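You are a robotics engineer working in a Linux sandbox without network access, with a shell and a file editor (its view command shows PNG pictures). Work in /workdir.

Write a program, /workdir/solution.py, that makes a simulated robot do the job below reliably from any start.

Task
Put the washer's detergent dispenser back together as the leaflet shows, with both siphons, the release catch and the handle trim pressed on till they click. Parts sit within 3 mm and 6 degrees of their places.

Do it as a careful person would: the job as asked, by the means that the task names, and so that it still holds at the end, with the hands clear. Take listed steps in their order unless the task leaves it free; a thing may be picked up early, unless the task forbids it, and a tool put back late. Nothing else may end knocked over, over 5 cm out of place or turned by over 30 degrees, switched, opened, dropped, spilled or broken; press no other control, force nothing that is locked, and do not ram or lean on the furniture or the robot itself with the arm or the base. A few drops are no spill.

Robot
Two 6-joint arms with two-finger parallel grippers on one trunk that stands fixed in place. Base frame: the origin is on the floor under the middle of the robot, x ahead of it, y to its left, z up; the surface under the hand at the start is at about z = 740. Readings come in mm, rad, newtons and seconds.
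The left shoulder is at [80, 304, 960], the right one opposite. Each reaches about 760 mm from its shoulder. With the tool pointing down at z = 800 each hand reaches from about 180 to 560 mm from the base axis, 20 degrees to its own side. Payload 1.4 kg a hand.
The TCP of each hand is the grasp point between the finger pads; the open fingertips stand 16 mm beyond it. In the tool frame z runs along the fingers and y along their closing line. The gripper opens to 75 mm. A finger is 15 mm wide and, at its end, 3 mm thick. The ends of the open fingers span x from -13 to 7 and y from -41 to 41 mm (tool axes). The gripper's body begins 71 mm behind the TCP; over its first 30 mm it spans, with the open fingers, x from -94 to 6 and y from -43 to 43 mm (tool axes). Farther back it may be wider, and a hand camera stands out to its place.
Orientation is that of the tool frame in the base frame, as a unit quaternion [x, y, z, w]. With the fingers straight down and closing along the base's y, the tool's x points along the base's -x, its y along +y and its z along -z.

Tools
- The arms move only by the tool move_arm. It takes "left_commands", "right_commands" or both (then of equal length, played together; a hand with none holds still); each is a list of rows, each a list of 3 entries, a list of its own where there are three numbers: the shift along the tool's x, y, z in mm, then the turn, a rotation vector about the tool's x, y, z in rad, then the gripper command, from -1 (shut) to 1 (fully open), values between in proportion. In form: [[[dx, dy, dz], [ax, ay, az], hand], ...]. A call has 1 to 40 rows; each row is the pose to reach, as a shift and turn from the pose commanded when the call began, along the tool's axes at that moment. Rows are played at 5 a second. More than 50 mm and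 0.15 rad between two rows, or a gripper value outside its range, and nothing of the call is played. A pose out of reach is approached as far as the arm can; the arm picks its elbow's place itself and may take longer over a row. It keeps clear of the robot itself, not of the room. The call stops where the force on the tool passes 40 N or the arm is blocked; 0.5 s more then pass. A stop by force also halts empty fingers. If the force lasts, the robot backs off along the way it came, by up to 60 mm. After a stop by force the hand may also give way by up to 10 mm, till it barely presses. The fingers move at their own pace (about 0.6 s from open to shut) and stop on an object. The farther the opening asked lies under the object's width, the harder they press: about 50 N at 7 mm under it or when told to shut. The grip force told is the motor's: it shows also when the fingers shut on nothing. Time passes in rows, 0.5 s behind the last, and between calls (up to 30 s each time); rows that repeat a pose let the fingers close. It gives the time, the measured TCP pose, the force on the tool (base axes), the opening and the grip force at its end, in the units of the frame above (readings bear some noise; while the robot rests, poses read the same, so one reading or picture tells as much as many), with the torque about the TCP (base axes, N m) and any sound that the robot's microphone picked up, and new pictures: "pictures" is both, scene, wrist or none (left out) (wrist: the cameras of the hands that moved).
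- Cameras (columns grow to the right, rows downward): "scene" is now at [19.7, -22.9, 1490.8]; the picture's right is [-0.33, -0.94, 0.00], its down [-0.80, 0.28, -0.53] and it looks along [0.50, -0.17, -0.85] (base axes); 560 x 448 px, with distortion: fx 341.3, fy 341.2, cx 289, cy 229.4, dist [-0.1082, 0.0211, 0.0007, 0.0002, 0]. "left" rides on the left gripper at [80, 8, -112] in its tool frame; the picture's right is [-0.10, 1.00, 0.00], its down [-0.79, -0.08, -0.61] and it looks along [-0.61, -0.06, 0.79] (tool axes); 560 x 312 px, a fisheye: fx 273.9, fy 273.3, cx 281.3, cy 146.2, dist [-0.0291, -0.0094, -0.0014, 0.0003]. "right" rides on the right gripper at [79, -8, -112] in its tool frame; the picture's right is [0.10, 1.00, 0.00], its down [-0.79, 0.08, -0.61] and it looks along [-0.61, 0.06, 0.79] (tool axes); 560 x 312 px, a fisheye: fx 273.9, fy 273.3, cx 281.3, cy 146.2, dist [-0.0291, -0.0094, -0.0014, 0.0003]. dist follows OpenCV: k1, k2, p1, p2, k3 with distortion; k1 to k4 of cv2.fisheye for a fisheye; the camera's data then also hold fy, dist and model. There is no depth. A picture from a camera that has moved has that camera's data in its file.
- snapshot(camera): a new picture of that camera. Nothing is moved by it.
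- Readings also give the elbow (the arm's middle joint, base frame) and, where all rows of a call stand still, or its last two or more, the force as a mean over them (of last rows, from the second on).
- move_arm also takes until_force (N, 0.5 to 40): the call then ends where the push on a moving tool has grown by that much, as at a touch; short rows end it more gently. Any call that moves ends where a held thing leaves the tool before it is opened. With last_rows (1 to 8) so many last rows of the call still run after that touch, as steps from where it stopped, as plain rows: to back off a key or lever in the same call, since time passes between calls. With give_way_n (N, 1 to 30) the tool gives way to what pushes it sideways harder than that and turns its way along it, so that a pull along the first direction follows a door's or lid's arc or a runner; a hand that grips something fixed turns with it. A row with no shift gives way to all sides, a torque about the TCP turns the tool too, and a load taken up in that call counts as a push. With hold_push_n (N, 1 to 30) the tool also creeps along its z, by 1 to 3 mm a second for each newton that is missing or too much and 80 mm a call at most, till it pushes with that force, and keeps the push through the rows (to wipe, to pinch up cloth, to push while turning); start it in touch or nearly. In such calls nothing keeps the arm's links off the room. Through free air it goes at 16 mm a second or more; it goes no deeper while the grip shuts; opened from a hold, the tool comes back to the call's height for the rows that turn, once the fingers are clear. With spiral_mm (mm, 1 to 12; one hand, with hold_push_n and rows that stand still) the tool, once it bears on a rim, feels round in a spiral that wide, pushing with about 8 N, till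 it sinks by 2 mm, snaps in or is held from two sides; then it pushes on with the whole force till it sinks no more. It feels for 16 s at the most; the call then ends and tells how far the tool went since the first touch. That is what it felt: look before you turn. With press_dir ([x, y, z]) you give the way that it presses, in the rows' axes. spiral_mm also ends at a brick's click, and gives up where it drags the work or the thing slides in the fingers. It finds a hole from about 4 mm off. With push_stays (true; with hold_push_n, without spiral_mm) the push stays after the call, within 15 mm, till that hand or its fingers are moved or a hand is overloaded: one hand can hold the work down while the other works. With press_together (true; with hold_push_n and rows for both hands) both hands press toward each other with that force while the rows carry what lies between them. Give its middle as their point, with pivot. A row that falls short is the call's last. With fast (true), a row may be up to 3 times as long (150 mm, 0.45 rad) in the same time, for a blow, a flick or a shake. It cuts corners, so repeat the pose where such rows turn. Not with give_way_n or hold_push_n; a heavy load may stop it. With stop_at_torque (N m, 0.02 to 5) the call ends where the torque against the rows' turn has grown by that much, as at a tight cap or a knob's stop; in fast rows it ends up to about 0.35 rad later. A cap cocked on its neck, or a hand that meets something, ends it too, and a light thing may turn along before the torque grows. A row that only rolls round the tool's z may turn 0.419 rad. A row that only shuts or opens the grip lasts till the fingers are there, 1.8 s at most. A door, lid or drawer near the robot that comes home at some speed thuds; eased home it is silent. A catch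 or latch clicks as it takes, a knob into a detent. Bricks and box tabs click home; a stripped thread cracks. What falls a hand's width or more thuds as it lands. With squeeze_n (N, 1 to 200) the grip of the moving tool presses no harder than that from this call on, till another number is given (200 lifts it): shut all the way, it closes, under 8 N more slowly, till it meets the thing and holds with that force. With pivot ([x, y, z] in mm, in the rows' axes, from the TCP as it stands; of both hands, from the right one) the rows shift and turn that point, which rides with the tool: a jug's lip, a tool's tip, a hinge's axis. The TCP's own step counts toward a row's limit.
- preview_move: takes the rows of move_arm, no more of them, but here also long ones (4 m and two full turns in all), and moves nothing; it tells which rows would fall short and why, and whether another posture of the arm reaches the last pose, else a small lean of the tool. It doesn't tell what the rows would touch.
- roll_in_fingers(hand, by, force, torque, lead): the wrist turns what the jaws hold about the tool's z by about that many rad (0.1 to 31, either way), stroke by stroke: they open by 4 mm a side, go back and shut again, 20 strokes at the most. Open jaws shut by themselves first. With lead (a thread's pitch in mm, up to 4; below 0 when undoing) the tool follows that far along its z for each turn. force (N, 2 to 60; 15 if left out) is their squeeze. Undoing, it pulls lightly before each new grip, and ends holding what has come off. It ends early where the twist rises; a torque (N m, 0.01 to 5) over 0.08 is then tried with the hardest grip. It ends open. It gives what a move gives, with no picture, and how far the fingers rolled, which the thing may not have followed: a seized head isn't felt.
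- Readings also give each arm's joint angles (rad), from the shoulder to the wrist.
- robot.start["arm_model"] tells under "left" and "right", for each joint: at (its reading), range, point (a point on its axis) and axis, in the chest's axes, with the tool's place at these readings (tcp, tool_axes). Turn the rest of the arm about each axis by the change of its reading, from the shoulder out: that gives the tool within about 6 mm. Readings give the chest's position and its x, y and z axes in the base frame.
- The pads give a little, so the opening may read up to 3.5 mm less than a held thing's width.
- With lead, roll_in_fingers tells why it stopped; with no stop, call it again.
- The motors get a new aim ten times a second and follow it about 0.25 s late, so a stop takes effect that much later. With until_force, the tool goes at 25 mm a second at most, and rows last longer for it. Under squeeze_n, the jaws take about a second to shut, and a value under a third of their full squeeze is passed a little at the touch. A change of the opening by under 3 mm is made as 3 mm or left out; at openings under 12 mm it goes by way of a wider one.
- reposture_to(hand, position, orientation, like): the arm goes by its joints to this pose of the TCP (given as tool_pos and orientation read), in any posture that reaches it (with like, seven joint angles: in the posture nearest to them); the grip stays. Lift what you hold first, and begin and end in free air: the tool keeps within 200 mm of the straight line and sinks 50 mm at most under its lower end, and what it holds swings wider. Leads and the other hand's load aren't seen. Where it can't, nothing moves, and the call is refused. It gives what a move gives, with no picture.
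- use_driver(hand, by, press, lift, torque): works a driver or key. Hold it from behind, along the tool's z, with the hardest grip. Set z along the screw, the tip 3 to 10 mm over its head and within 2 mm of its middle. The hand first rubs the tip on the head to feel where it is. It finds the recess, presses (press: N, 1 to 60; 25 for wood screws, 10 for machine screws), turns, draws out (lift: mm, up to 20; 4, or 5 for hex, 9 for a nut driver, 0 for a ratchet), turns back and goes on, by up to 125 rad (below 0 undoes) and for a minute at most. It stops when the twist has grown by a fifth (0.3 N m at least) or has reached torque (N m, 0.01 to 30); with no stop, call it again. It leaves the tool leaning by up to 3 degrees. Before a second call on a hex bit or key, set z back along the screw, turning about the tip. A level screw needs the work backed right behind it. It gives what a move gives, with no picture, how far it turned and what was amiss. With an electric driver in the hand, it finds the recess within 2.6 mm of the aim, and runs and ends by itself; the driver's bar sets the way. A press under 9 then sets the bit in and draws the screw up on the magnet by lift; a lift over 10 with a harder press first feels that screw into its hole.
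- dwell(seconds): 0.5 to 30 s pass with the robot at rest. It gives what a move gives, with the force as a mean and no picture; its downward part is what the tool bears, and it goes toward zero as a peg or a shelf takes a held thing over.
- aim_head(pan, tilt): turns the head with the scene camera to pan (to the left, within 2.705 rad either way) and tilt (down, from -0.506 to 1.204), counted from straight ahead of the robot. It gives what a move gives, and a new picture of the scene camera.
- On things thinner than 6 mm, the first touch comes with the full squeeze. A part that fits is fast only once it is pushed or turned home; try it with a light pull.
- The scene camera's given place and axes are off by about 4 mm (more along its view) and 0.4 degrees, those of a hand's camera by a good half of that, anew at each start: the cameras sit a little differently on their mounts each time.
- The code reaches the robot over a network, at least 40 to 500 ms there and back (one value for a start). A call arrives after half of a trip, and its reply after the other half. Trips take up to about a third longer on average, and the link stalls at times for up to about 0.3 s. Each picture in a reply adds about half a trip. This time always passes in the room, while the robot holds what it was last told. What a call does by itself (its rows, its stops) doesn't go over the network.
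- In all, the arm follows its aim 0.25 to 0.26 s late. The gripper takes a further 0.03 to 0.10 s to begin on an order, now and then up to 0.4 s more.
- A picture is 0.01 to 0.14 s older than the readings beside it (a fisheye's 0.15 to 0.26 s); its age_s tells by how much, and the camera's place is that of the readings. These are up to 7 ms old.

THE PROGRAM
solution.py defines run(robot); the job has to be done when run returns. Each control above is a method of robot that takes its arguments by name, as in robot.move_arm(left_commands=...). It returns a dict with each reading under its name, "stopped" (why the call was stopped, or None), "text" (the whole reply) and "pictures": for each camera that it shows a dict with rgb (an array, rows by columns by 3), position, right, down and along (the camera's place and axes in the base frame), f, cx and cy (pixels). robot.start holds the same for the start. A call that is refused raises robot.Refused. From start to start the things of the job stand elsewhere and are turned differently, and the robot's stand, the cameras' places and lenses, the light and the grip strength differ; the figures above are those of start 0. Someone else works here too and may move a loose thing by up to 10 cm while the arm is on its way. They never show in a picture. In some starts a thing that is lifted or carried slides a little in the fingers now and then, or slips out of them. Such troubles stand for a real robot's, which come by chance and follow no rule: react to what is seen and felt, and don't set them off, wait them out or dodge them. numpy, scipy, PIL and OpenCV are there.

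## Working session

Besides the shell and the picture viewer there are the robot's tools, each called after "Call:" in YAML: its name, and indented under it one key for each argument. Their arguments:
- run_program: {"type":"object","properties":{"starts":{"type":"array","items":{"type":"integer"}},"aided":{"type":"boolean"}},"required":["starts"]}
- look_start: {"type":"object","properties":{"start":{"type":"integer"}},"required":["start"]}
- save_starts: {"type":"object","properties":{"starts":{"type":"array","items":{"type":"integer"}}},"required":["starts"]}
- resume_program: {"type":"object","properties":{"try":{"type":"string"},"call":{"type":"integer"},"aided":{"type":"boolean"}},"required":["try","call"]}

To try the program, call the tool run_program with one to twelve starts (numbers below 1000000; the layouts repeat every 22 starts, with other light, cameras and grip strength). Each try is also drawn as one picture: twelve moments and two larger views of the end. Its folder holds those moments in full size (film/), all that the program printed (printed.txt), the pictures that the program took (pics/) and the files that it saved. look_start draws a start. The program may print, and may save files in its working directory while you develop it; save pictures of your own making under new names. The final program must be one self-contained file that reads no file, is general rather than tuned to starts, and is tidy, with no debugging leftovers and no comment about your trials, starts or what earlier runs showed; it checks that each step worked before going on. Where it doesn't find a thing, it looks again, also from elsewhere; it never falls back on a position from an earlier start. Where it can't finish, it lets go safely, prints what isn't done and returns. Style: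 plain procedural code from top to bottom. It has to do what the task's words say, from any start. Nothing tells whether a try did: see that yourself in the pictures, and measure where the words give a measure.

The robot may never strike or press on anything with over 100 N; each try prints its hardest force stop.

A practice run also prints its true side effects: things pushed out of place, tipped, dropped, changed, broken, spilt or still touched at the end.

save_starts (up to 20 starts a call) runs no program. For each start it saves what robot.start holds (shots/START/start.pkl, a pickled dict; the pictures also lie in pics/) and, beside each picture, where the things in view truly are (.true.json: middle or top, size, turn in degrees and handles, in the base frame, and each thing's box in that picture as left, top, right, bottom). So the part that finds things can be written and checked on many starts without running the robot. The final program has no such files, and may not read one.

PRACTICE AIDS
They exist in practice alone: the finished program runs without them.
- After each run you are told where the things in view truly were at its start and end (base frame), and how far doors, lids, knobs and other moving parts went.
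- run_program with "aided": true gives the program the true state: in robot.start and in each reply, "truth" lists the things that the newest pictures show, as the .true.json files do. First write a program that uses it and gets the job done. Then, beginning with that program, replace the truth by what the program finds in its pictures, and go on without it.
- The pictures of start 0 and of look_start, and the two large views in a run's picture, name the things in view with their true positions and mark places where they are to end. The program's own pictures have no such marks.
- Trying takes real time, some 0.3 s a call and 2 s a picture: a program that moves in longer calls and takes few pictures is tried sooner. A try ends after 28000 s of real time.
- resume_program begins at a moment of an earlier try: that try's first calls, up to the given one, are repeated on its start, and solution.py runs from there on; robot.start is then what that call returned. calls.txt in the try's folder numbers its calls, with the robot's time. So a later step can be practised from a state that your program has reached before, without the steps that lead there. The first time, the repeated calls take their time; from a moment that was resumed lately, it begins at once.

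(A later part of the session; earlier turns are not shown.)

```bash
cd /workdir && sed -n 196,280p src/p8*.py
```

```text
                place(name, T @ pose(Z * SHAPE[name]['size'][2], turn(X * np.pi)))
        if not is_over_dispenser(name) and not is_propped(name, T):
            settle(name)
        moved = np.linalg.norm(middle_of(name) - apply(before, SHAPE[name]['middle']))
        if rounds > 1 and (moved > 35 or abs(T[:3, 2] @ before[:3, 2]) < 0.87):
            looked_along[name].clear()
            return inspect(robot, name, rounds - 1)
        for other in all_but(name, 'leaflet', 'dispenser', 'rest', *seated):
            near = np.linalg.norm(middle_of(other) - middle_of(name)) < 60 + SHAPE[other]['size'].max() / 2
            if near and not is_over_dispenser(other) and not is_propped(other, places[other]):
                see(view, other, 14, (-5, 0, 5), 2, 0.7)
                settle(other)
        return True
    return False


def survey(robot, names):
    """Looks over the table for things, with the head's camera first and then with those of the hands."""
    for hand in hands:
        park(robot, hand)
    for name in names + list(seated) * ('dispenser' in names):
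        places.pop(name, None)
    for pan in (0, 0.45, -0.45):
        if any(name not in places for name in names):
            view = make_view(robot.aim_head(pan=pan, tilt=0.98)['pictures']['scene'])
            see_table(view)
            see_room(view, [name for name in names if name not in places])
            SHOW(view, 'survey')  # DEV
    for x, y in ((330, -200), (560, -200), (450, -480), (330, 200), (560, 200), (450, 450)):
        hand, missing = 'left' if y > 0 else 'right', [name for name in names if name not in places and name != 'leaflet']
        poses, _, cost = viewpoints(hand, np.array((x, y, TABLE_Z)), 300) if missing and not hands[hand]['load'] else ((), (), ())
        if len(poses):
            view = look_from(robot, hand, poses[cost.argmin()])
            see_room(view, missing)
            SHOW(view, 'sweep')  # DEV


def find(robot, name):
    """Finds out how a loose thing lies now; gives whether it was found."""
    found = False
    for attempt in range(4):
        if attempt or name not in places:
            survey(robot, [name])
        if name not in places:
            if not ruled_out:
                break
            ruled_out.clear()
        elif inspect(robot, name):
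            found = True
            break
        elif attempt:
            ruled_out.append(middle_of(name))
    ruled_out.clear()
    return found


# ---------------------------------------------------------------- handling

def pick(robot, move):
    """Takes a thing up as planned, steering by the hand's camera; gives whether it is in the hand."""
    hand, name = move['hand'], move['name']
    state, anchor = hands[hand], places[name]
    calibrate(robot, hand)
    state['opening'], up, loose = move['opening'], upward(anchor @ move['pick']), 3 if is_propped(name, anchor) else 1
    back = unit(up - (anchor @ move['pick'])[:3, 2])
    view = travel(robot, hand, shifted(anchor @ move['pick'], back * 45))
    see_landmarks(view)
    for k in range(5):
        last = places[name]
        place(name, anchor)
        fit = see(view, name, 12 if k == 0 else 8, (-6, 0, 6) if k == 0 else (0,), loose, 0.4)
        if fit <= 0.4:
            place(name, last)
        target = within_reach(hand, places[name] @ move['pick'])
        LOG('  pick %.2f' % fit, fmt(inv(tool(hand)) @ target), 'anchor', (places[name] - anchor)[:3, 3])  # DEV
        SHOW(view, 'pick')  # DEV
        if fit < (0.45, 0.2, 0, 0, 0)[k] and (fit < 0.3 - k or not colour_shows(view, name)):
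            slide(robot, hand, shifted(tool(hand), up * 30))
            return False
        off = (target - tool(hand))[:3, 3]
        if k == 4 or (k > 1 and np.linalg.norm(off[:2]) < 1.8 and abs(off[2]) < 1.2):
            break
        if k < 2:
            view = step_to(robot, hand, shifted(target, back * 18 * (k == 0)), 10 - 3 * k)
        else:
```

```bash
cd /workdir && cat src/p1*.py src/p2*.py
```

```text
"""Puts the washer's detergent dispenser together in the order of its leaflet.

Lengths are in mm, poses are 4x4 matrices. Every part has its origin in the middle of its
underside, with x to the right, y to the rear and z up as it sits in the dispenser.
"""
import cv2
import numpy as np
from scipy.linalg import block_diag
from scipy.spatial import ConvexHull
from scipy.spatial.transform import Rotation

TABLE_Z = 740.0
X, Y, Z = np.eye(3)
DEG = np.pi / 180
HALF_TURN = np.diag([-1.0, -1.0, 1.0, 1.0])


# ---------------------------------------------------------------- poses

def turn(vector):
    return Rotation.from_rotvec(vector).as_matrix()


def pose(place=(0, 0, 0), axes=np.eye(3)):
    place, axes = np.asarray(place, float), np.asarray(axes, float)
    T = np.zeros(np.broadcast_shapes(place.shape[:-1], axes.shape[:-2]) + (4, 4))
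    T[..., :3, :3], T[..., :3, 3], T[..., 3, 3] = axes, place, 1
    return T


def inv(T):
    return np.linalg.inv(T)


def apply(T, points):
    return np.asarray(points, float) @ np.swapaxes(T[..., :3, :3], -1, -2) + (T[:3, 3] if T.ndim == 2 else T[..., None, :3, 3])


def unit(v):
    return v / (np.linalg.norm(v, axis=-1, keepdims=True) + 1e-12)


def to_pose(step):
    return pose(step[:3], turn(step[3:]))


def to_step(T):
    return np.r_[T[:3, 3], Rotation.from_matrix(T[:3, :3]).as_rotvec()]


def shifted(T, by):
    return pose(by) @ T


def turned(T, vector, about):
    R = turn(vector)
    return pose(about - R @ about, R) @ T


def angle_between(a, b):
    return np.arccos(np.clip(np.sum(unit(a) * unit(b), -1), -1, 1))


def aligning(a, b):
    """The smallest turn that takes direction a to direction b."""
    return unit(np.cross(a, b)) * angle_between(a, b)


# ---------------------------------------------------------------- the arms

SIDE = {'left': 1.0, 'right': -1.0}
OTHER = {'left': 'right', 'right': 'left'}
DOWN = np.diag([-1.0, 1.0, -1.0])
JOINT_LOW = np.array([-2.58, -1.535, 0.035, -1.535, 0.035, -2.059])
JOINT_HIGH = np.array([3.01, 2.059, 3.054, 1.535, 3.106, 2.059])
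JOINT_STIFFNESS = np.array([80, 105, 48, 9, 9, 9]) * 1e3  # N mm per rad
UPPER_ARM, FOREARM, FOREARM_RISE, WRIST_LINK, SHOULDER_OUT = 264.0, 245.0, 60.0, 74.0, 20.0
WRIST_IN_TOOL = np.array([-44.0, 0.0, -166.3])


def arm_base(hand):
    return np.array([60.0, 300.0 * SIDE[hand], 960.0])


def joints_for(hand, T, errors=0):
    """Joint angles for tool poses, less their errors, and the room left to the nearest limit (below 0: out of reach)."""
    s, R = SIDE[hand], T[..., :3, :3]
    wrist = T[..., :3, 3] + R @ WRIST_IN_TOOL - arm_base(hand)
    swing = np.arctan2(wrist[..., 1], wrist[..., 0])
    cos, sin, along = np.cos(swing), np.sin(swing), R[..., 2]
    lean = np.arctan2(along[..., 0] * cos + along[..., 1] * sin, -along[..., 2])
    aside = np.arcsin(np.clip(along[..., 1] * cos - along[..., 0] * sin, -1, 1))
    out = np.hypot(wrist[..., 0], wrist[..., 1]) - SHOULDER_OUT - WRIST_LINK * np.sin(lean)
    up = wrist[..., 2] + WRIST_LINK * np.cos(lean)
    a, b, span = UPPER_ARM, np.hypot(FOREARM, FOREARM_RISE), np.hypot(out, up)
    bend = np.arccos(np.clip((span ** 2 - a * a - b * b) / (2 * a * b), -1, 0.99))
    shoulder = np.arctan2(out, up) - np.arctan2(b * np.sin(bend), a + b * np.cos(bend))
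    elbow = bend + np.arctan2(FOREARM_RISE, FOREARM)
    level = -np.stack([np.cos(lean) * cos, np.cos(lean) * sin, np.sin(lean)], -1)
    roll = np.arctan2(np.sum(np.cross(level, R[..., 0]) * along, -1), np.sum(level * R[..., 0], -1))
    q = np.stack([-s * swing, shoulder, elbow, np.pi - lean - shoulder - elbow, np.pi / 2 + s * aside, -s * roll], -1) - errors
    return q, np.minimum(np.minimum(q - JOINT_LOW, JOINT_HIGH - q).min(-1), (a + b - span) / 100)


def arm_points(hand, q):
    """Shoulder, elbow and the two wrist points, with the tool's axes."""
    s = SIDE[hand]
    swing, fore, lean = -s * q[0], q[1] + q[2], np.pi - q[1] - q[2] - q[3]
    out = np.cumsum([SHOULDER_OUT, UPPER_ARM * np.sin(q[1]), FOREARM * np.sin(fore) - FOREARM_RISE * np.cos(fore),
                     WRIST_LINK * np.sin(lean)])
    up = np.cumsum([0, UPPER_ARM * np.cos(q[1]), FOREARM * np.cos(fore) + FOREARM_RISE * np.sin(fore),
                    -WRIST_LINK * np.cos(lean)])
    points = arm_base(hand) + np.stack([out * np.cos(swing), out * np.sin(swing), up], 1)
    return points, turn(Z * swing) @ turn(-Y * lean) @ turn(X * s * (q[4] - np.pi / 2)) @ DOWN @ turn(-Z * s * q[5])


def tool_for(hand, q):
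    points, R = arm_points(hand, q)
    return pose(points[-1] - R @ WRIST_IN_TOOL, R)


# ---------------------------------------------------------------- shapes

def within(boxes, points):
    return ((points[:, None] > boxes[:, 0::2]) & (points[:, None] < boxes[:, 1::2])).all(-1).any(-1)


def skin(box, spacing):
    """Points all over the surface of a box."""
    ticks = [np.linspace(low, high, int((high - low) / spacing) + 2) for low, high in np.reshape(box, (3, 2))]
    faces = [np.meshgrid(*[t[[0, -1]] if i == k else t for i, t in enumerate(ticks)]) for k in range(3)]
    return np.unique(np.concatenate([np.stack(face, -1).reshape(-1, 3) for face in faces]), axis=0)


def solid(boxes=(), cylinders=(), spacing=2.0, most=99):
    """A shape of boxes (x, x, y, y, z, z) and upright cylinders (x, y, radius, z, z).

    Its edges are sampled as rows of point, direction and the normals of the two faces that meet there.
    """
    boxes, cylinders = np.array(boxes, float).reshape(-1, 6), np.array(cylinders, float).reshape(-1, 5)
    edges, axes = [], np.eye(3)
    for box in boxes:
        for k in range(3):
            u, v, length = (k + 1) % 3, (k + 2) % 3, box[2 * k + 1] - box[2 * k]
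            count = np.clip(int(length / spacing), 3, most) if length > 3.5 else 0
            for t in box[2 * k] + length * (np.arange(count) + 0.5) / max(count, 1):
                for i, j in np.ndindex(2, 2):
                    point = axes[k] * t + axes[u] * box[2 * u + i] + axes[v] * box[2 * v + j]
                    edges.append([point, axes[k], axes[u] * (2 * i - 1), axes[v] * (2 * j - 1)])
    for x, y, radius, low, high in cylinders:
        for a in np.linspace(0, 2 * np.pi, int(2 * np.pi * radius / spacing), endpoint=False):
            out = np.array([np.cos(a), np.sin(a), 0])
            edges += [[out * radius + (x, y, z), np.cross(Z, out), out, Z * up] for z, up in ((low, -1), (high, 1))]
    edges = np.array(edges)
    cores = np.array([[x - r * 0.7, x + r * 0.7, y - r * 0.7, y + r * 0.7, low, high] for x, y, r, low, high in cylinders])
    hulls = np.array([[x - r, x + r, y - r, y + r, low, high] for x, y, r, low, high in cylinders])
    opaque, bulk = np.vstack([boxes, cores.reshape(-1, 6)]), np.vstack([boxes, hulls.reshape(-1, 6)])
    point, a, b = edges[:, 0], edges[:, 2] * 0.15, edges[:, 3] * 0.15
    buried = within(opaque, point + a + b) | within(opaque, point + a - b) | within(opaque, point - a + b)
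    corners = np.concatenate([skin(box, 1e3) for box in bulk])
    return {'edges': edges[~buried], 'cylinders': cylinders, 'opaque': opaque, 'bulk': bulk, 'spacing': spacing,
            'corners': corners, 'skin': np.concatenate([skin(box, 1.4) for box in bulk]),
            'middle': (corners.min(0) + corners.max(0)) / 2, 'size': np.ptp(corners, axis=0)}


def dispenser_boxes():
    boxes = [(-78, 78, -95, -92, 0, 50), (-78, 78, 92, 95, 0, 50), (-78, 78, -95, 95, 0, 3), (-56.25, -32.25, 73, 92, 0, 40)]
    boxes += [(x - 1.5, x + 1.5, -95, 95, 0, 50) for x in (-76.5, -12, 34, 76.5)]
    for x in (-55, 55):
        boxes += [(x - 7.5, x - 5.5, -93, -80, 0, 50), (x + 5.5, x + 7.5, -93, -80, 0, 50), (x - 7.5, x + 7.5, -82, -80, 0, 50)]
    return boxes


def plate_boxes(width):
    return [(-width / 2, width / 2, -2, 2, 0, 44.5), (-11, 11, -2, 2, 43, 65)]


def rest_boxes():
    walls = [(x - 19, x + 19, y - 1.5, y + 1.5, 5, 20) for x in (-50, 50) for y in (-49, -41)]
    return [(-100, 100, -65, 65, 0, 6)] + walls + [(x - 8, x + 8, y - 1.5, y + 1.5, 5, 20) for x in (-75, 75) for y in (28, 52)]


def panel_boxes():
    hooks = [box for x in (-55, 55) for box in ((x - 4, x + 4, 7, 21, 50, 56.5), (x - 4, x + 4, 13, 21, 26.5, 51))]
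    return [(-95, 95, -8, 8, 0, 66)] + hooks


# A finger in the tool's frame: rows of z, the x of its back and its thickness. Its front is at x = 7.
FINGER = np.array([(16, -4, 2), (12.4, -7.6, 2.3), (4.4, -15, 3.8), (-3.6, -20.7, 5.2), (-13.6, -27, 7.1), (-25.6, -34.7, 12.2),
                   (-38, -56, 20), (-50, -98, 28), (-68, -98, 31)])
PALM = np.array([(-98, 8, -50, 50, -100, -64), (-76, -12, -32, 32, -200, -100)], float)


def finger_corners(opening, sign, rows):
    return np.array([(x, sign * (opening / 2 + out), z) for z, back, thick in rows for x in (back, 7.2) for out in (0, thick)])


def open_fingers():
    """The edges by which the hand's camera sees the outline of its open fingers."""
    edges = []
    for sign in (-1, 1):
        for (z0, back0, thick0), (z1, back1, thick1) in zip(FINGER[1:5], FINGER[2:6]):
            inner = np.array([(back0, sign * 37.5, z0), (back1, sign * 37.5, z1)]), -sign * Y, unit(-X + 0.8 * Z)
            outer = np.array([(7.2, sign * (37.5 + thick0), z0), (7.2, sign * (37.5 + thick1), z1)]), X, sign * Y
            for ends, a, b in (inner, outer):
                edges += [[point, unit(ends[1] - ends[0]), a, b] for point in np.linspace(*ends, 9, endpoint=False)]
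    return {'edges': np.array(edges), 'cylinders': [], 'opaque': np.zeros((0, 6)), 'middle': np.zeros(3), 'size': 1e3}


POSTS = [(11, 52, 4.5, 3, 35), (55.25, 56, 4.5, 3, 35)]
SHAPE = {
    'dispenser': solid(dispenser_boxes(), POSTS, 3.0),
    'blue siphon': solid((), [(0, 0, 9, 0, 35)], 1.5),
    'green siphon': solid((), [(0, 0, 9, 0, 35)], 1.5),
    'softener cover': solid([(-24.5, 24.5, -45, 45, 6, 9), (-20.5, 20.5, -42, 42, 0, 7), (-3, 3, -20, 20, 8, 26)]),
    'release catch': solid([(-15, 15, -9.5, 9.5, 0, 22)], (), 1.5),
    'gel flap': solid(plate_boxes(60), (), 1.0, 20),
    'bleach baffle': solid(plate_boxes(38), (), 1.0, 20),
    'front panel': solid(panel_boxes(), [(x, 0, 2.5, 65, 73) for x in (-35, 35)], 1.5, 20),
    'handle trim': solid([(-55, 55, -8, 8, 0, 14)], (), 1.2, 24),
    'rest': solid(rest_boxes(), (), 4.0),
    'leaflet': solid([(-210, 210, 0, 4, 0, 297)], (), 8.0),
    'fingers': open_fingers(),
}
# The ways a thing can rest: the direction in its own frame that then points up, first as it is usually found.
RESTS = {'dispenser': [Z], 'rest': [Z], 'leaflet': [(0, -0.5, 0.866)], 'blue siphon': [X, Z, -Z], 'green siphon': [X, Z, -Z],
         'softener cover': [Z, (0.62, 0, -0.785)], 'release catch': [Z, X, Y, -X, -Y, -Z], 'gel flap': [Z, Y], 'bleach baffle': [Z, Y],
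         'front panel': [Z, Y, -Y, (0, -0.9, 0.44)], 'handle trim': [Z]}
SIPHONS, PLATES = ('blue siphon', 'green siphon'), ('gel flap', 'bleach baffle')
ROUNDING = {'release catch': 1.5, 'blue siphon': 1.5, 'green siphon': 1.5, 'gel flap': 3.0, 'bleach baffle': 3.0}
HUES = {'blue siphon': (95, 155), 'gel flap': (160, 197), 'green siphon': (198, 250), 'bleach baffle': (270, 328),
        'release catch': (335, 385), 'softener cover': (35, 88)}

# The parts in the leaflet's order: their seat in the dispenser, how far above it they meet their guide,
# and how far off in x and y they still slip into that guide.
PARTS = {
    'blue siphon': ((11, 52, 7.5), 27.5, (1.1, 1.1)),
    'green siphon': ((55.25, 56, 7.5), 27.5, (1.1, 1.1)),
    'softener cover': ((11, 49, 44), 6, (1.3, 1.5)),
    'release catch': ((-44.25, 81.3, 40), 9, (1.0, 1.0)),
    'gel flap': ((-44.25, 45, 3), 47, (2.0, 1.0)),
    'bleach baffle': ((55.25, 12, 3), 47, (2.0, 1.0)),
    'front panel': ((0, -103.6, 1.5), 22, (1.5, 1.1)),
    'handle trim': ((0, -103.8, 67.5), 7, (1.0, 0.9)),
}
HOLLOW = SIPHONS + ('release catch',)
CLICKING = HOLLOW + ('handle trim',)
# Where the fingers can hold a thing: the point between their pads, their closing line, the width there, and a cost.
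SIPHON_HOLDS = [((0, 0, z), (np.cos(a), np.sin(a), 0), 18, 0) for z in (31, 22) for a in np.arange(6) * np.pi / 6] + [((0, 0, 4), Y, 18, 0)]
PLATE_HOLDS = [((0, 0, 57), Y, 4, 0), ((0, 0, 56), X, 22, 0.6), ((0, 0, 60), X, 22, 1.0)]
LYING_PANEL_HOLDS = [((x, 18, 53), X, 8, 5) for x in (-55, 55)] + [((x, 0, 33), Z, 66, 2 + abs(x) / 40) for x in (-80, 0, 80)]
HOLDS = {
    'dispenser': [((-12, y, 39), X, 4, (y / 50) ** 2) for y in (-70, -50, -25, 24, 68)],
    'blue siphon': SIPHON_HOLDS,
    'green siphon': SIPHON_HOLDS,
    'softener cover': [((0, y, 20), X, 6, abs(y) / 40) for y in (-12, 0, 12)] + [((0, 0, 20), Y, 40, 0.4)],
    'release catch': [((0, 0, z), axis, width, 0) for z in (17, 11, 5) for axis, width in ((X, 30), (Y, 19))],
    'gel flap': PLATE_HOLDS,
    'bleach baffle': PLATE_HOLDS,
    'front panel': [((x, 0, z), Y, 16, (x / 60) ** 2) for x in (-80, -20, 0, 20, 80) for z in (60, 50)] + LYING_PANEL_HOLDS,
    'handle trim': [((x, 0, 9), Y, 16, (x / 35) ** 2) for x in (-40, -20, 0, 20, 40)],
}
# By how many degrees the fingers may meet a loose thing askew: about the vertical, and about the thing's length.
SKEWS = {'softener cover': ((0, 15, 30), (0, 15, 30)), 'release catch': ((0, 10, 20), (0, 15, 30)),
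         'blue siphon': ((0, 15, 30), (0, 15, 30)), 'green siphon': ((0, 15, 30), (0, 15, 30)),
         'front panel': ((0, 10), (0, 10, 20, 30)), 'handle trim': ((0, 12, 25, 40), (0, 10, 20))}
```

```bash
cd /workdir && cat src/p3*.py src/p4*.py
```

```text
# ---------------------------------------------------------------- pictures

BLOOM = 0.4  # pixels by which glare and blur may widen or narrow an outline all round
SHRINK = 0.6  # mm by which gloss and rounded edges may make a thing look smaller or larger


def project(view, points):
    """Pixels of points given in the camera's frame."""
    k, x, y, z = view['dist'], points[..., 0], points[..., 1], points[..., 2]
    if view['model'] == 'fisheye':
        r = np.hypot(x, y) + 1e-9
        t = np.minimum(np.arctan2(r, z), 1.5)
        scale = t * (1 + t ** 2 * (k[0] + t ** 2 * (k[1] + t ** 2 * (k[2] + t ** 2 * k[3])))) / r
        a, b = x * scale, y * scale
    else:
        x, y = np.clip(x / np.maximum(z, 1), -2, 2), np.clip(y / np.maximum(z, 1), -2, 2)
        r = x * x + y * y
        scale = 1 + r * (k[0] + r * (k[1] + r * k[4]))
        a = x * scale + 2 * k[2] * x * y + k[3] * (r + 2 * x * x)
        b = y * scale + 2 * k[3] * x * y + k[2] * (r + 2 * y * y)
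    return np.stack([view['f'] * a + view['cx'], view['fy'] * b + view['cy']], -1)


def rays(view, pixels):
    """Directions in the camera's frame in which the pixels look."""
    matrix = np.array([[view['f'], 0, view['cx']], [0, view['fy'], view['cy']], [0, 0, 1]])
    undistort = cv2.fisheye.undistortPoints if view['model'] == 'fisheye' else cv2.undistortPoints
    flat = undistort(np.array(pixels, float).reshape(-1, 1, 2), matrix, np.array(view['dist'], float))[:, 0]
    return unit(np.c_[flat, np.ones(len(flat))]).reshape(np.shape(pixels)[:-1] + (3,))


def sample(image, pixels):
    flat = pixels.reshape(-1, 2).astype(np.float32)
    grid = np.pad(flat, ((0, 500 - len(flat) % 500), (0, 0))).reshape(-1, 500, 2)
    values = cv2.remap(image, grid, None, cv2.INTER_LINEAR, borderMode=cv2.BORDER_REPLICATE)
    return values.reshape((-1,) + image.shape[2:])[:len(flat)].reshape(pixels.shape[:-1] + image.shape[2:])


def in_picture(view, pixels, border=4):
    rows, columns = view['rgb'].shape[:2]
    fits = (pixels > border).all(-1) & (pixels[..., 0] < columns - 1 - border) & (pixels[..., 1] < rows - 1 - border)
    if view['model'] == 'fisheye':
        fits &= np.linalg.norm(pixels - (view['cx'], view['cy']), axis=-1) < 265
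    return fits


def make_view(picture):
    """A picture with its camera's pose and its colours balanced on the grey gripper or on the white things."""
    view = dict(picture, maps={}, screens=[])
    axes = np.array([picture['right'], picture['down'], picture['along']]).T
    view['pose'] = pose(picture['position'], Rotation.from_matrix(axes).as_matrix())
    view['colour'] = rgb = picture['rgb'].astype(np.float32)
    if picture['model'] == 'fisheye':
        neutral = rgb[-40:-10, 220:340].reshape(-1, 3).mean(0)
    else:
        pixels = rgb.reshape(-1, 3)
        pixels = pixels[pixels.max(1) < 252]
        neutral = np.median(pixels[pixels.sum(1) >= np.percentile(pixels.sum(1), 85)], 0)
    view['log'] = np.log(cv2.GaussianBlur(rgb, (0, 0), 0.5) * (neutral.mean() / neutral).astype(np.float32) + 8)
    return view


def likeness(view, name):
    """A map that is about 1 higher on the named thing than around it."""
    if name not in view['maps']:
        log = view['log']
        a, b = log[..., 0] - log[..., 1], log[..., 2] - log[..., 1]
        strength = np.hypot(a, b)
        if name in HUES:
            low, high = HUES[name]
            off = np.abs((np.degrees(np.arctan2(b, a)) - (low + high) / 2 + 180) % 360 - 180) - (high - low) / 2
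            value = np.clip((strength - (0.33 if name == 'blue siphon' else 0.2)) / 0.35, 0, 1) * np.clip(1 - off / 8, 0, 1)
        elif name == 'fingers':
            value = -log.mean(2) / 0.3
        elif name == 'front panel':
            value = (0.45 * log[..., 1] + 2.2 * np.clip(a - b, -0.5, 0.05) - 2 * np.clip(strength - 0.35, 0, 0.4)) / 0.5
        else:
            value = (log[..., 1] + 1.2 * np.clip(a - b, -0.5, 0.05) - 2 * np.clip(strength - 0.35, 0, 0.4)) / 0.5
        view['maps'][name] = value.astype(np.float32)
    return view['maps'][name]


def ray_hits(boxes, starts, ways, reach, grow=-0.05):
    ways = np.where(np.abs(ways) < 1e-9, 1e-9, ways)[:, None]
    t1, t2 = (boxes[:, 0::2] - grow - starts[:, None]) / ways, (boxes[:, 1::2] + grow - starts[:, None]) / ways
    enter, leave = np.minimum(t1, t2).max(-1), np.maximum(t1, t2).min(-1)
    return ((enter < leave) & (leave > 0) & (enter < reach)).any(1)


def screened(view, thing, points):
    """Which points of a thing (both in the camera's frame) lie behind the fingers, other things or what rides on it."""
    hidden = np.zeros(len(points), bool)
    for kind, T, body in view['screens']:
        T = inv(thing @ T) if kind == 'rider' else T
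        eye, local = T[:3, 3], apply(T, points)
        if kind != 'planes':
            hidden |= ray_hits(body, local + unit(eye - local) * 2.5, eye - local, 1, 1.2)
        else:
            start, rate = local @ body[:, :3].T + body[:, 3] - 0.8, (eye - local) @ body[:, :3].T
            t = -start / np.where(np.abs(rate) < 1e-9, 1e-9, rate)
            enter, leave = np.where(rate < 0, t, 0).max(1), np.where(rate >= 0, t, 1).min(1)
            hidden |= np.maximum(enter, 0) < np.minimum(leave, 1)
    return hidden


def outline(view, name, T):
    """The edges in sight of a thing at pose T in the camera's frame.

    Gives their points (the thing's frame), pixels, normals in the picture, whether the thing's likeness
    falls off along that normal, and the share of its edges that is in sight.
    """
    shape, eye = SHAPE[name], inv(T)[:3, 3]
    edges = [shape['edges']]
    for x, y, radius, low, high in shape['cylinders']:
        toward = np.array([eye[0] - x, eye[1] - y, 0])
        spread = np.arccos(min(1, radius / np.linalg.norm(toward)))
        for sign in (-1, 1):
            out = turn(Z * sign * spread) @ unit(toward)
            edges.append([[out * radius + (x, y, z), Z, unit(toward), 2 * out - unit(toward)]
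                          for z in np.arange(low + 2, high - 1.9, shape['spacing'] * 0.7)])
    point, along, a, b = np.concatenate(edges).transpose(1, 0, 2)
    sight = unit(eye - point)
    face_a, face_b = np.sum(sight * a, 1), np.sum(sight * b, 1)
    keep = (np.maximum(face_a, face_b) > 0.12) & ~ray_hits(shape['opaque'], point, eye - point, 1)
    out = a + b
    if name == 'dispenser':
        out = np.where(a[:, 2:] > 0.5, b, a)
        keep &= (np.maximum(a[:, 2], b[:, 2]) > 0.5) & (point[:, 2] > 38)
        border = np.ones(len(point), bool)
    else:
        border = (face_a * face_b <= 0) & ~ray_hits(shape['opaque'], point + out * 0.8, -sight, 1e3)
        if name == 'handle trim':
            top = np.where(a[:, 2] > 0.5, face_a, np.where(b[:, 2] > 0.5, face_b, -1)) > 0.12
            out, border, keep = np.where(a[:, 2:] > 0.5, b, a), top, keep & top
    if name in ROUNDING:
        square = np.abs(np.sum(a * b, 1)) < 0.01
        rounded = np.abs(along[:, 1]) > 0.5 if name in PLATES else square & (np.minimum(a[:, 2], b[:, 2]) > -0.5)
        bulge = unit(np.abs(face_b)[:, None] * a + np.abs(face_a)[:, None] * b) - a - b
        point, keep = point + ROUNDING[name] * bulge * rounded[:, None], keep & (border | ~rounded)
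    point, along, out, border = point[keep], along[keep], out[keep], border[keep]
    seen = apply(T, point)
    pixel = project(view, seen)
    tangent = project(view, apply(T, point + along * 0.1)) - pixel
    normal = unit(tangent[:, ::-1] * (-1, 1))
    normal *= np.where(np.sum((project(view, apply(T, point + out * 0.1)) - pixel) * normal, 1) < 0, -1, 1)[:, None]
    clear = in_picture(view, pixel) & ~screened(view, T, seen)
    return point[clear], pixel[clear], normal[clear], border[clear], clear.sum() / max(len(clear), 1)


def either_way(view, name):
    """Whether the thing may be lighter or darker than what is behind it, as the white panel is from close by."""
    return name == 'front panel' and view['model'] == 'fisheye'


def contrast(view, name, pixel, normal, shifts, blur):
    """How well an outline parts the thing's likeness from its surroundings, for each shift in the picture."""
    key = (name, blur)
    if key not in view['maps']:
        view['maps'][key] = cv2.GaussianBlur(likeness(view, name), (0, 0), blur)
    image, at, gap = view['maps'][key], pixel + shifts[:, None], normal * (0.7 + blur)
    drop = (sample(image, at - gap) - sample(image, at + gap)) / 0.6
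    return np.clip(np.maximum(drop, -1.5 * drop) if either_way(view, name) else drop, -0.5, 1).mean(1)


def search(view, name, guesses, stiffness, reach, step=2.0):
    """Slides each guess (camera frame) by up to reach pixels, on the way that a stiffness matrix makes easiest.

    Gives rows of score, slid pose and guess, best first.
    """
    line = np.arange(-np.ceil(reach / step), np.ceil(reach / step) + 1) * step
    shifts = np.stack(np.meshgrid(line, line), -1).reshape(-1, 2)
    found = []
    for T in guesses:
        _, pixel, normal, border, share = outline(view, name, T)
        pixel, normal = (pixel, normal) if either_way(view, name) else (pixel[border], normal[border])
        if len(pixel) < 8:
            continue
        some = np.linspace(0, len(pixel) - 1, min(len(pixel), 140)).astype(int)
        scores = contrast(view, name, pixel[some], normal[some], shifts, step * 0.5)
        scores -= 0.04 * np.sum((shifts / (reach + step)) ** 2, 1)
        centre = apply(T, SHAPE[name]['middle'])
        ray = rays(view, project(view, centre) + shifts[scores.argmax()])
        slide = ray * (ray @ stiffness @ centre) / (ray @ stiffness @ ray) - centre
        found.append((scores.max() * min(1, 0.4 + 1.5 * share), shifted(T, slide), T))
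    return sorted(found, key=lambda item: -item[0])


def edge_offsets(view, name, pixel, normal, border, reach):
    """For each edge point the distance along its normal to the edge in the picture, and a weight."""
    steps = np.arange(-reach - 1, reach + 1.01, 0.5)
    line = pixel[:, None] + steps[:, None] * normal[:, None]
    aside = (normal[:, ::-1] * (-0.8, 0.8))[:, None]
    colour = sum(sample(view['colour'], line + k * aside) for k in (-1, 0, 1)) / 3
    slope = np.linalg.norm(colour[:, 2:] - colour[:, :-2], axis=2) / 1.73
    line, steps = line[:, 1:-1], steps[1:-1]
    like = likeness(view, name)
    inner, outer = sample(like, line - 1.8 * normal[:, None]), sample(like, line + 1.8 * normal[:, None])
    trust = np.clip((inner - outer) / 0.4, 0, 1)
    crease = np.clip(np.minimum(inner, outer) * 2, 0, 1) if name in HUES else np.ones_like(inner)
    trust = np.where(border[:, None], trust, 0.6 * crease * (reach < 2.6))
    trust = np.maximum(trust, 0.6 * either_way(view, name))
    peak = (slope[:, 1:-1] > slope[:, :-2]) & (slope[:, 1:-1] >= slope[:, 2:])
    merit = np.where(peak, np.sqrt(slope * 1.0)[:, 1:-1] * trust[:, 1:-1], 0) * np.exp(-0.5 * (steps[1:-1] / reach) ** 2)
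    rows, best = np.arange(len(pixel)), merit.argmax(1) + 1
    before, top, after = slope[rows, best - 1], slope[rows, best], slope[rows, best + 1]
    offset = steps[best] + np.clip(0.25 * (before - after) / np.minimum(before - 2 * top + after, -1e-6), -0.5, 0.5)
    return offset, np.clip((top - 2.5) / 12, 0, 1) * trust[rows, best] * (merit.max(1) > 0)


def refine(view, name, T, prior, information, reaches=(5, 4, 3, 2, 2, 1.5)):
    """Fits the thing's edges to the picture, held toward a prior pose (information: about the thing's own axes).

    Gives the pose in the camera's frame, the share of its border that fits, and what the picture tells of the pose.
    """
    fit, told = 0.0, np.zeros((6, 6))
    for reach in reaches:
        point, pixel, normal, border, in_sight = outline(view, name, T)
        if border.sum() < 8:
            return T, 0.0, told
        offset, weight = edge_offsets(view, name, pixel, normal, border, reach)
        nudges = np.diag([0.1, 0.1, 0.1, 0.002, 0.002, 0.002])
        rates = np.stack([np.sum((project(view, apply(T @ to_pose(n), point)) - pixel) * normal, 1) / n.sum() for n in nudges], 1)
        nearer = rates[:, :3] @ (inv(T)[:3, 3] - SHAPE[name]['middle'])
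        rates, held = np.c_[rates, border * BLOOM, nearer * SHRINK / np.median(SHAPE[name]['size'])], block_diag(information, 1, 1)
        away, step = np.r_[to_step(inv(prior) @ T), 0, 0], np.zeros(8)
        for width in (reach * 0.6, reach * 0.4, reach * 0.25, max(0.35, reach * 0.15)):
            miss = offset - rates @ step
            share = weight / (1 + (miss / width) ** 2) ** 1.5 / (0.5 + 0.25 * reach) ** 2
            told = rates.T @ (rates * share[:, None])
            step = np.linalg.solve(told + held, rates.T @ (share * offset) - held @ away)
        T, told = T @ to_pose(step[:6]), told[:6, :6]
        fit = np.mean((np.abs(offset - rates @ step) < 0.8)[border] * np.clip(weight[border] * 3, 0, 1))
    return T, fit * (1 if name == 'dispenser' else min(1, 0.3 + 2 * in_sight)), told


def spread(millimetres, degrees, frame=np.eye(4)):
    """Information matrix for standard deviations along and about the axes of a frame, given in the thing's own."""
    into = np.kron(np.eye(2), frame[:3, :3].T)
    into[:3, 3:] = frame[:3, :3].T @ np.cross(np.eye(3), frame[:3, 3]).T
    return into.T @ np.diag(1 / np.r_[np.broadcast_to(millimetres, 3), np.broadcast_to(degrees, 3) * DEG] ** 2) @ into


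def gripper_screens(camera_in_tool, opening):
    screens = [('boxes', camera_in_tool, PALM)]
    for sign in (-1, 1):
        for rows in (slice(0, 5), slice(4, 7), slice(6, 9)):
            planes = np.unique(ConvexHull(finger_corners(opening, sign, FINGER[rows])).equations.round(5), axis=0)
            screens.append(('planes', camera_in_tool, planes))
    return screens


# ---------------------------------------------------------------- moving

hands = {'left': {}, 'right': {}}
heard = {'click': False}


def true_pose_at(hand, read, drift=None):
    """Where the tool truly is at a reading; the drift is an offset of each joint and a shift of the whole arm."""
    drift = hands[hand]['drift'] if drift is None else drift
    return shifted(tool_for(hand, joints_for(hand, read)[0] + drift[:6]), drift[6:])


def reading_for(hand, T):
    return tool_for(hand, room_to_move(hand, T)[0])


def room_to_move(hand, T):
    """The joint angles for true tool poses, and the room left to the nearest limit."""
    drift = hands[hand]['drift']
    return joints_for(hand, shifted(T, -drift[6:]), drift[:6])


def within_reach(hand, T):
    """A true pose, drawn in a little where it lies at the very end of the arm's reach."""
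    nearer = shifted(T, unit((arm_base(hand) - T[:3, 3]) * (1, 1, 0)) * np.arange(20)[:, None])
    return nearer[np.argmax(room_to_move(hand, nearer)[1] > 0.04)]


def tool(hand):
    return true_pose_at(hand, hands[hand]['read'])


def note(reply):
    for hand, state in hands.items():
        if hand + '_tool_pos' in reply:
            state['read'] = pose(reply[hand + '_tool_pos'], Rotation.from_quat(reply[hand + '_orientation']).as_matrix())
            state['width'], state['joints'] = reply[hand + '_gripper_width'], reply[hand + '_joint angles']
    sounds = str(reply.get('heard'))
    heard['click'] = (heard['click'] or 'snap' in sounds or 'click' in sounds) and 'pop' not in sounds
    return reply


def take_aim(robot, hand):
    """Commands the pose where the hand is, for after a move that fell short nothing tells what is commanded."""
    state = hands[hand]
    state['aim'] = shifted(state['read'], Z * 3)
    try:
        note(robot.reposture_to(hand=hand, position=state['aim'][:3, 3].tolist(), like=list(state['joints']),
                                orientation=Rotation.from_matrix(state['aim'][:3, :3]).as_quat().tolist()))
    except robot.Refused:
        LOG('reposture refused')  # DEV
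        state['aim'] = state['read']


def play(robot, hand, path, pictures='none'):
    """Sends the hand along poses as its motors read them; gives the last reply."""
    state = hands[hand]
    for first in range(0, len(path), 40):
        part = path[first:first + 40]
        steps = [to_step(inv(state['aim']) @ T) for T in part]
        rows = [[step[:3].tolist(), step[3:].tolist(), float(np.clip(state['opening'] / 37.5 - 1, -1, 1))] for step in steps]
        wanted = pictures if first + 40 >= len(path) else 'none'
        reply = note(robot.move_arm(**{hand + '_commands': rows}, pictures=wanted))
        globals()['SENT'] = part[-1]; SAID(hand, reply)  # DEV
        state['aim'] = part[-1]
        state['short'] = bool(reply['stopped']) or 'out of reach' in reply['text']
        if state['short']:
            take_aim(robot, hand)
            return dict(reply, pictures={})
    return reply


def line(hand, start, end, pace):
    """Poses on the straight way between two poses, pace mm apart, or closer where the joints have to turn far."""
    step = to_step(inv(start) @ end)
    turns = np.abs(joints_for(hand, end)[0] - joints_for(hand, start)[0]).max()
    count = int(max(np.linalg.norm(step[:3]), 200 * np.linalg.norm(step[3:]), 200 * turns) / pace) + 1
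    return [start @ to_pose(step * (k + 1) / count) for k in range(count)]


def arc(hand, start, end):
    """Poses on the way between two poses on which all joints turn evenly, easing in and out."""
    first, last = joints_for(hand, start)[0], joints_for(hand, end)[0]
    fine = np.array([tool_for(hand, q) for q in np.linspace(first, last, 13)])
    steps = np.array([to_step(inv(a) @ b) for a, b in zip(fine, fine[1:])])
    longest = max(np.linalg.norm(steps[:, :3], axis=1).max() / 32, np.linalg.norm(steps[:, 3:], axis=1).max() / 0.1)
    share = np.linspace(0, 1, int(12 * longest * 1.3) + 2)[1:]
    share = 0.4 * share + 0.6 * share ** 2 * (3 - 2 * share)
    return [tool_for(hand, first + (last - first) * u) for u in share]


def lag(hand):
    """What turns a true pose near the present one into the pose to command for it."""
    return hands[hand]['aim'] @ inv(tool(hand))


def slide(robot, hand, target, pace=12.0, pictures='none'):
    """Moves the tool straight from where it truly is to a true pose."""
    path = line(hand, hands[hand]['aim'], lag(hand) @ target, pace)
    return play(robot, hand, path + path[-1:], pictures)


def lower(robot, hand, depth, pace=3.0):
    """Lowers the aim straight down; the soft arm presses on whatever stops it. Gives how far the hand sank."""
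    state = hands[hand]
    level, path = state['read'][2, 3], line(hand, state['aim'], shifted(state['aim'], -Z * depth), pace)
    play(robot, hand, path + path[-1:] * 2)
    return level - state['read'][2, 3]


def touch_down(robot, hand, steps):
    """Lowers the hand by small steps till something holds it up."""
    for _ in range(steps):
        if lower(robot, hand, 4) < 1.5:
            break


def bear(robot, hand, force):
    """Makes the soft arm, held up where it is, bear with a force at its fingertips; gives the force that it feels."""
    state = hands[hand]
    q = joints_for(hand, state['read'])[0]
    levers = np.array([apply(tool_for(hand, q + nudge) - tool_for(hand, q), Z * 12) / 1e-4 for nudge in np.eye(6) * 1e-4])
    target = tool_for(hand, q + levers @ force / JOINT_STIFFNESS)
    return np.array(play(robot, hand, line(hand, state['aim'], target, 5) + [target] * 2)[hand + '_force'])


def set_jaws(robot, hand, opening):
    hands[hand]['opening'] = opening
    play(robot, hand, [hands[hand]['aim']] * 6)
```

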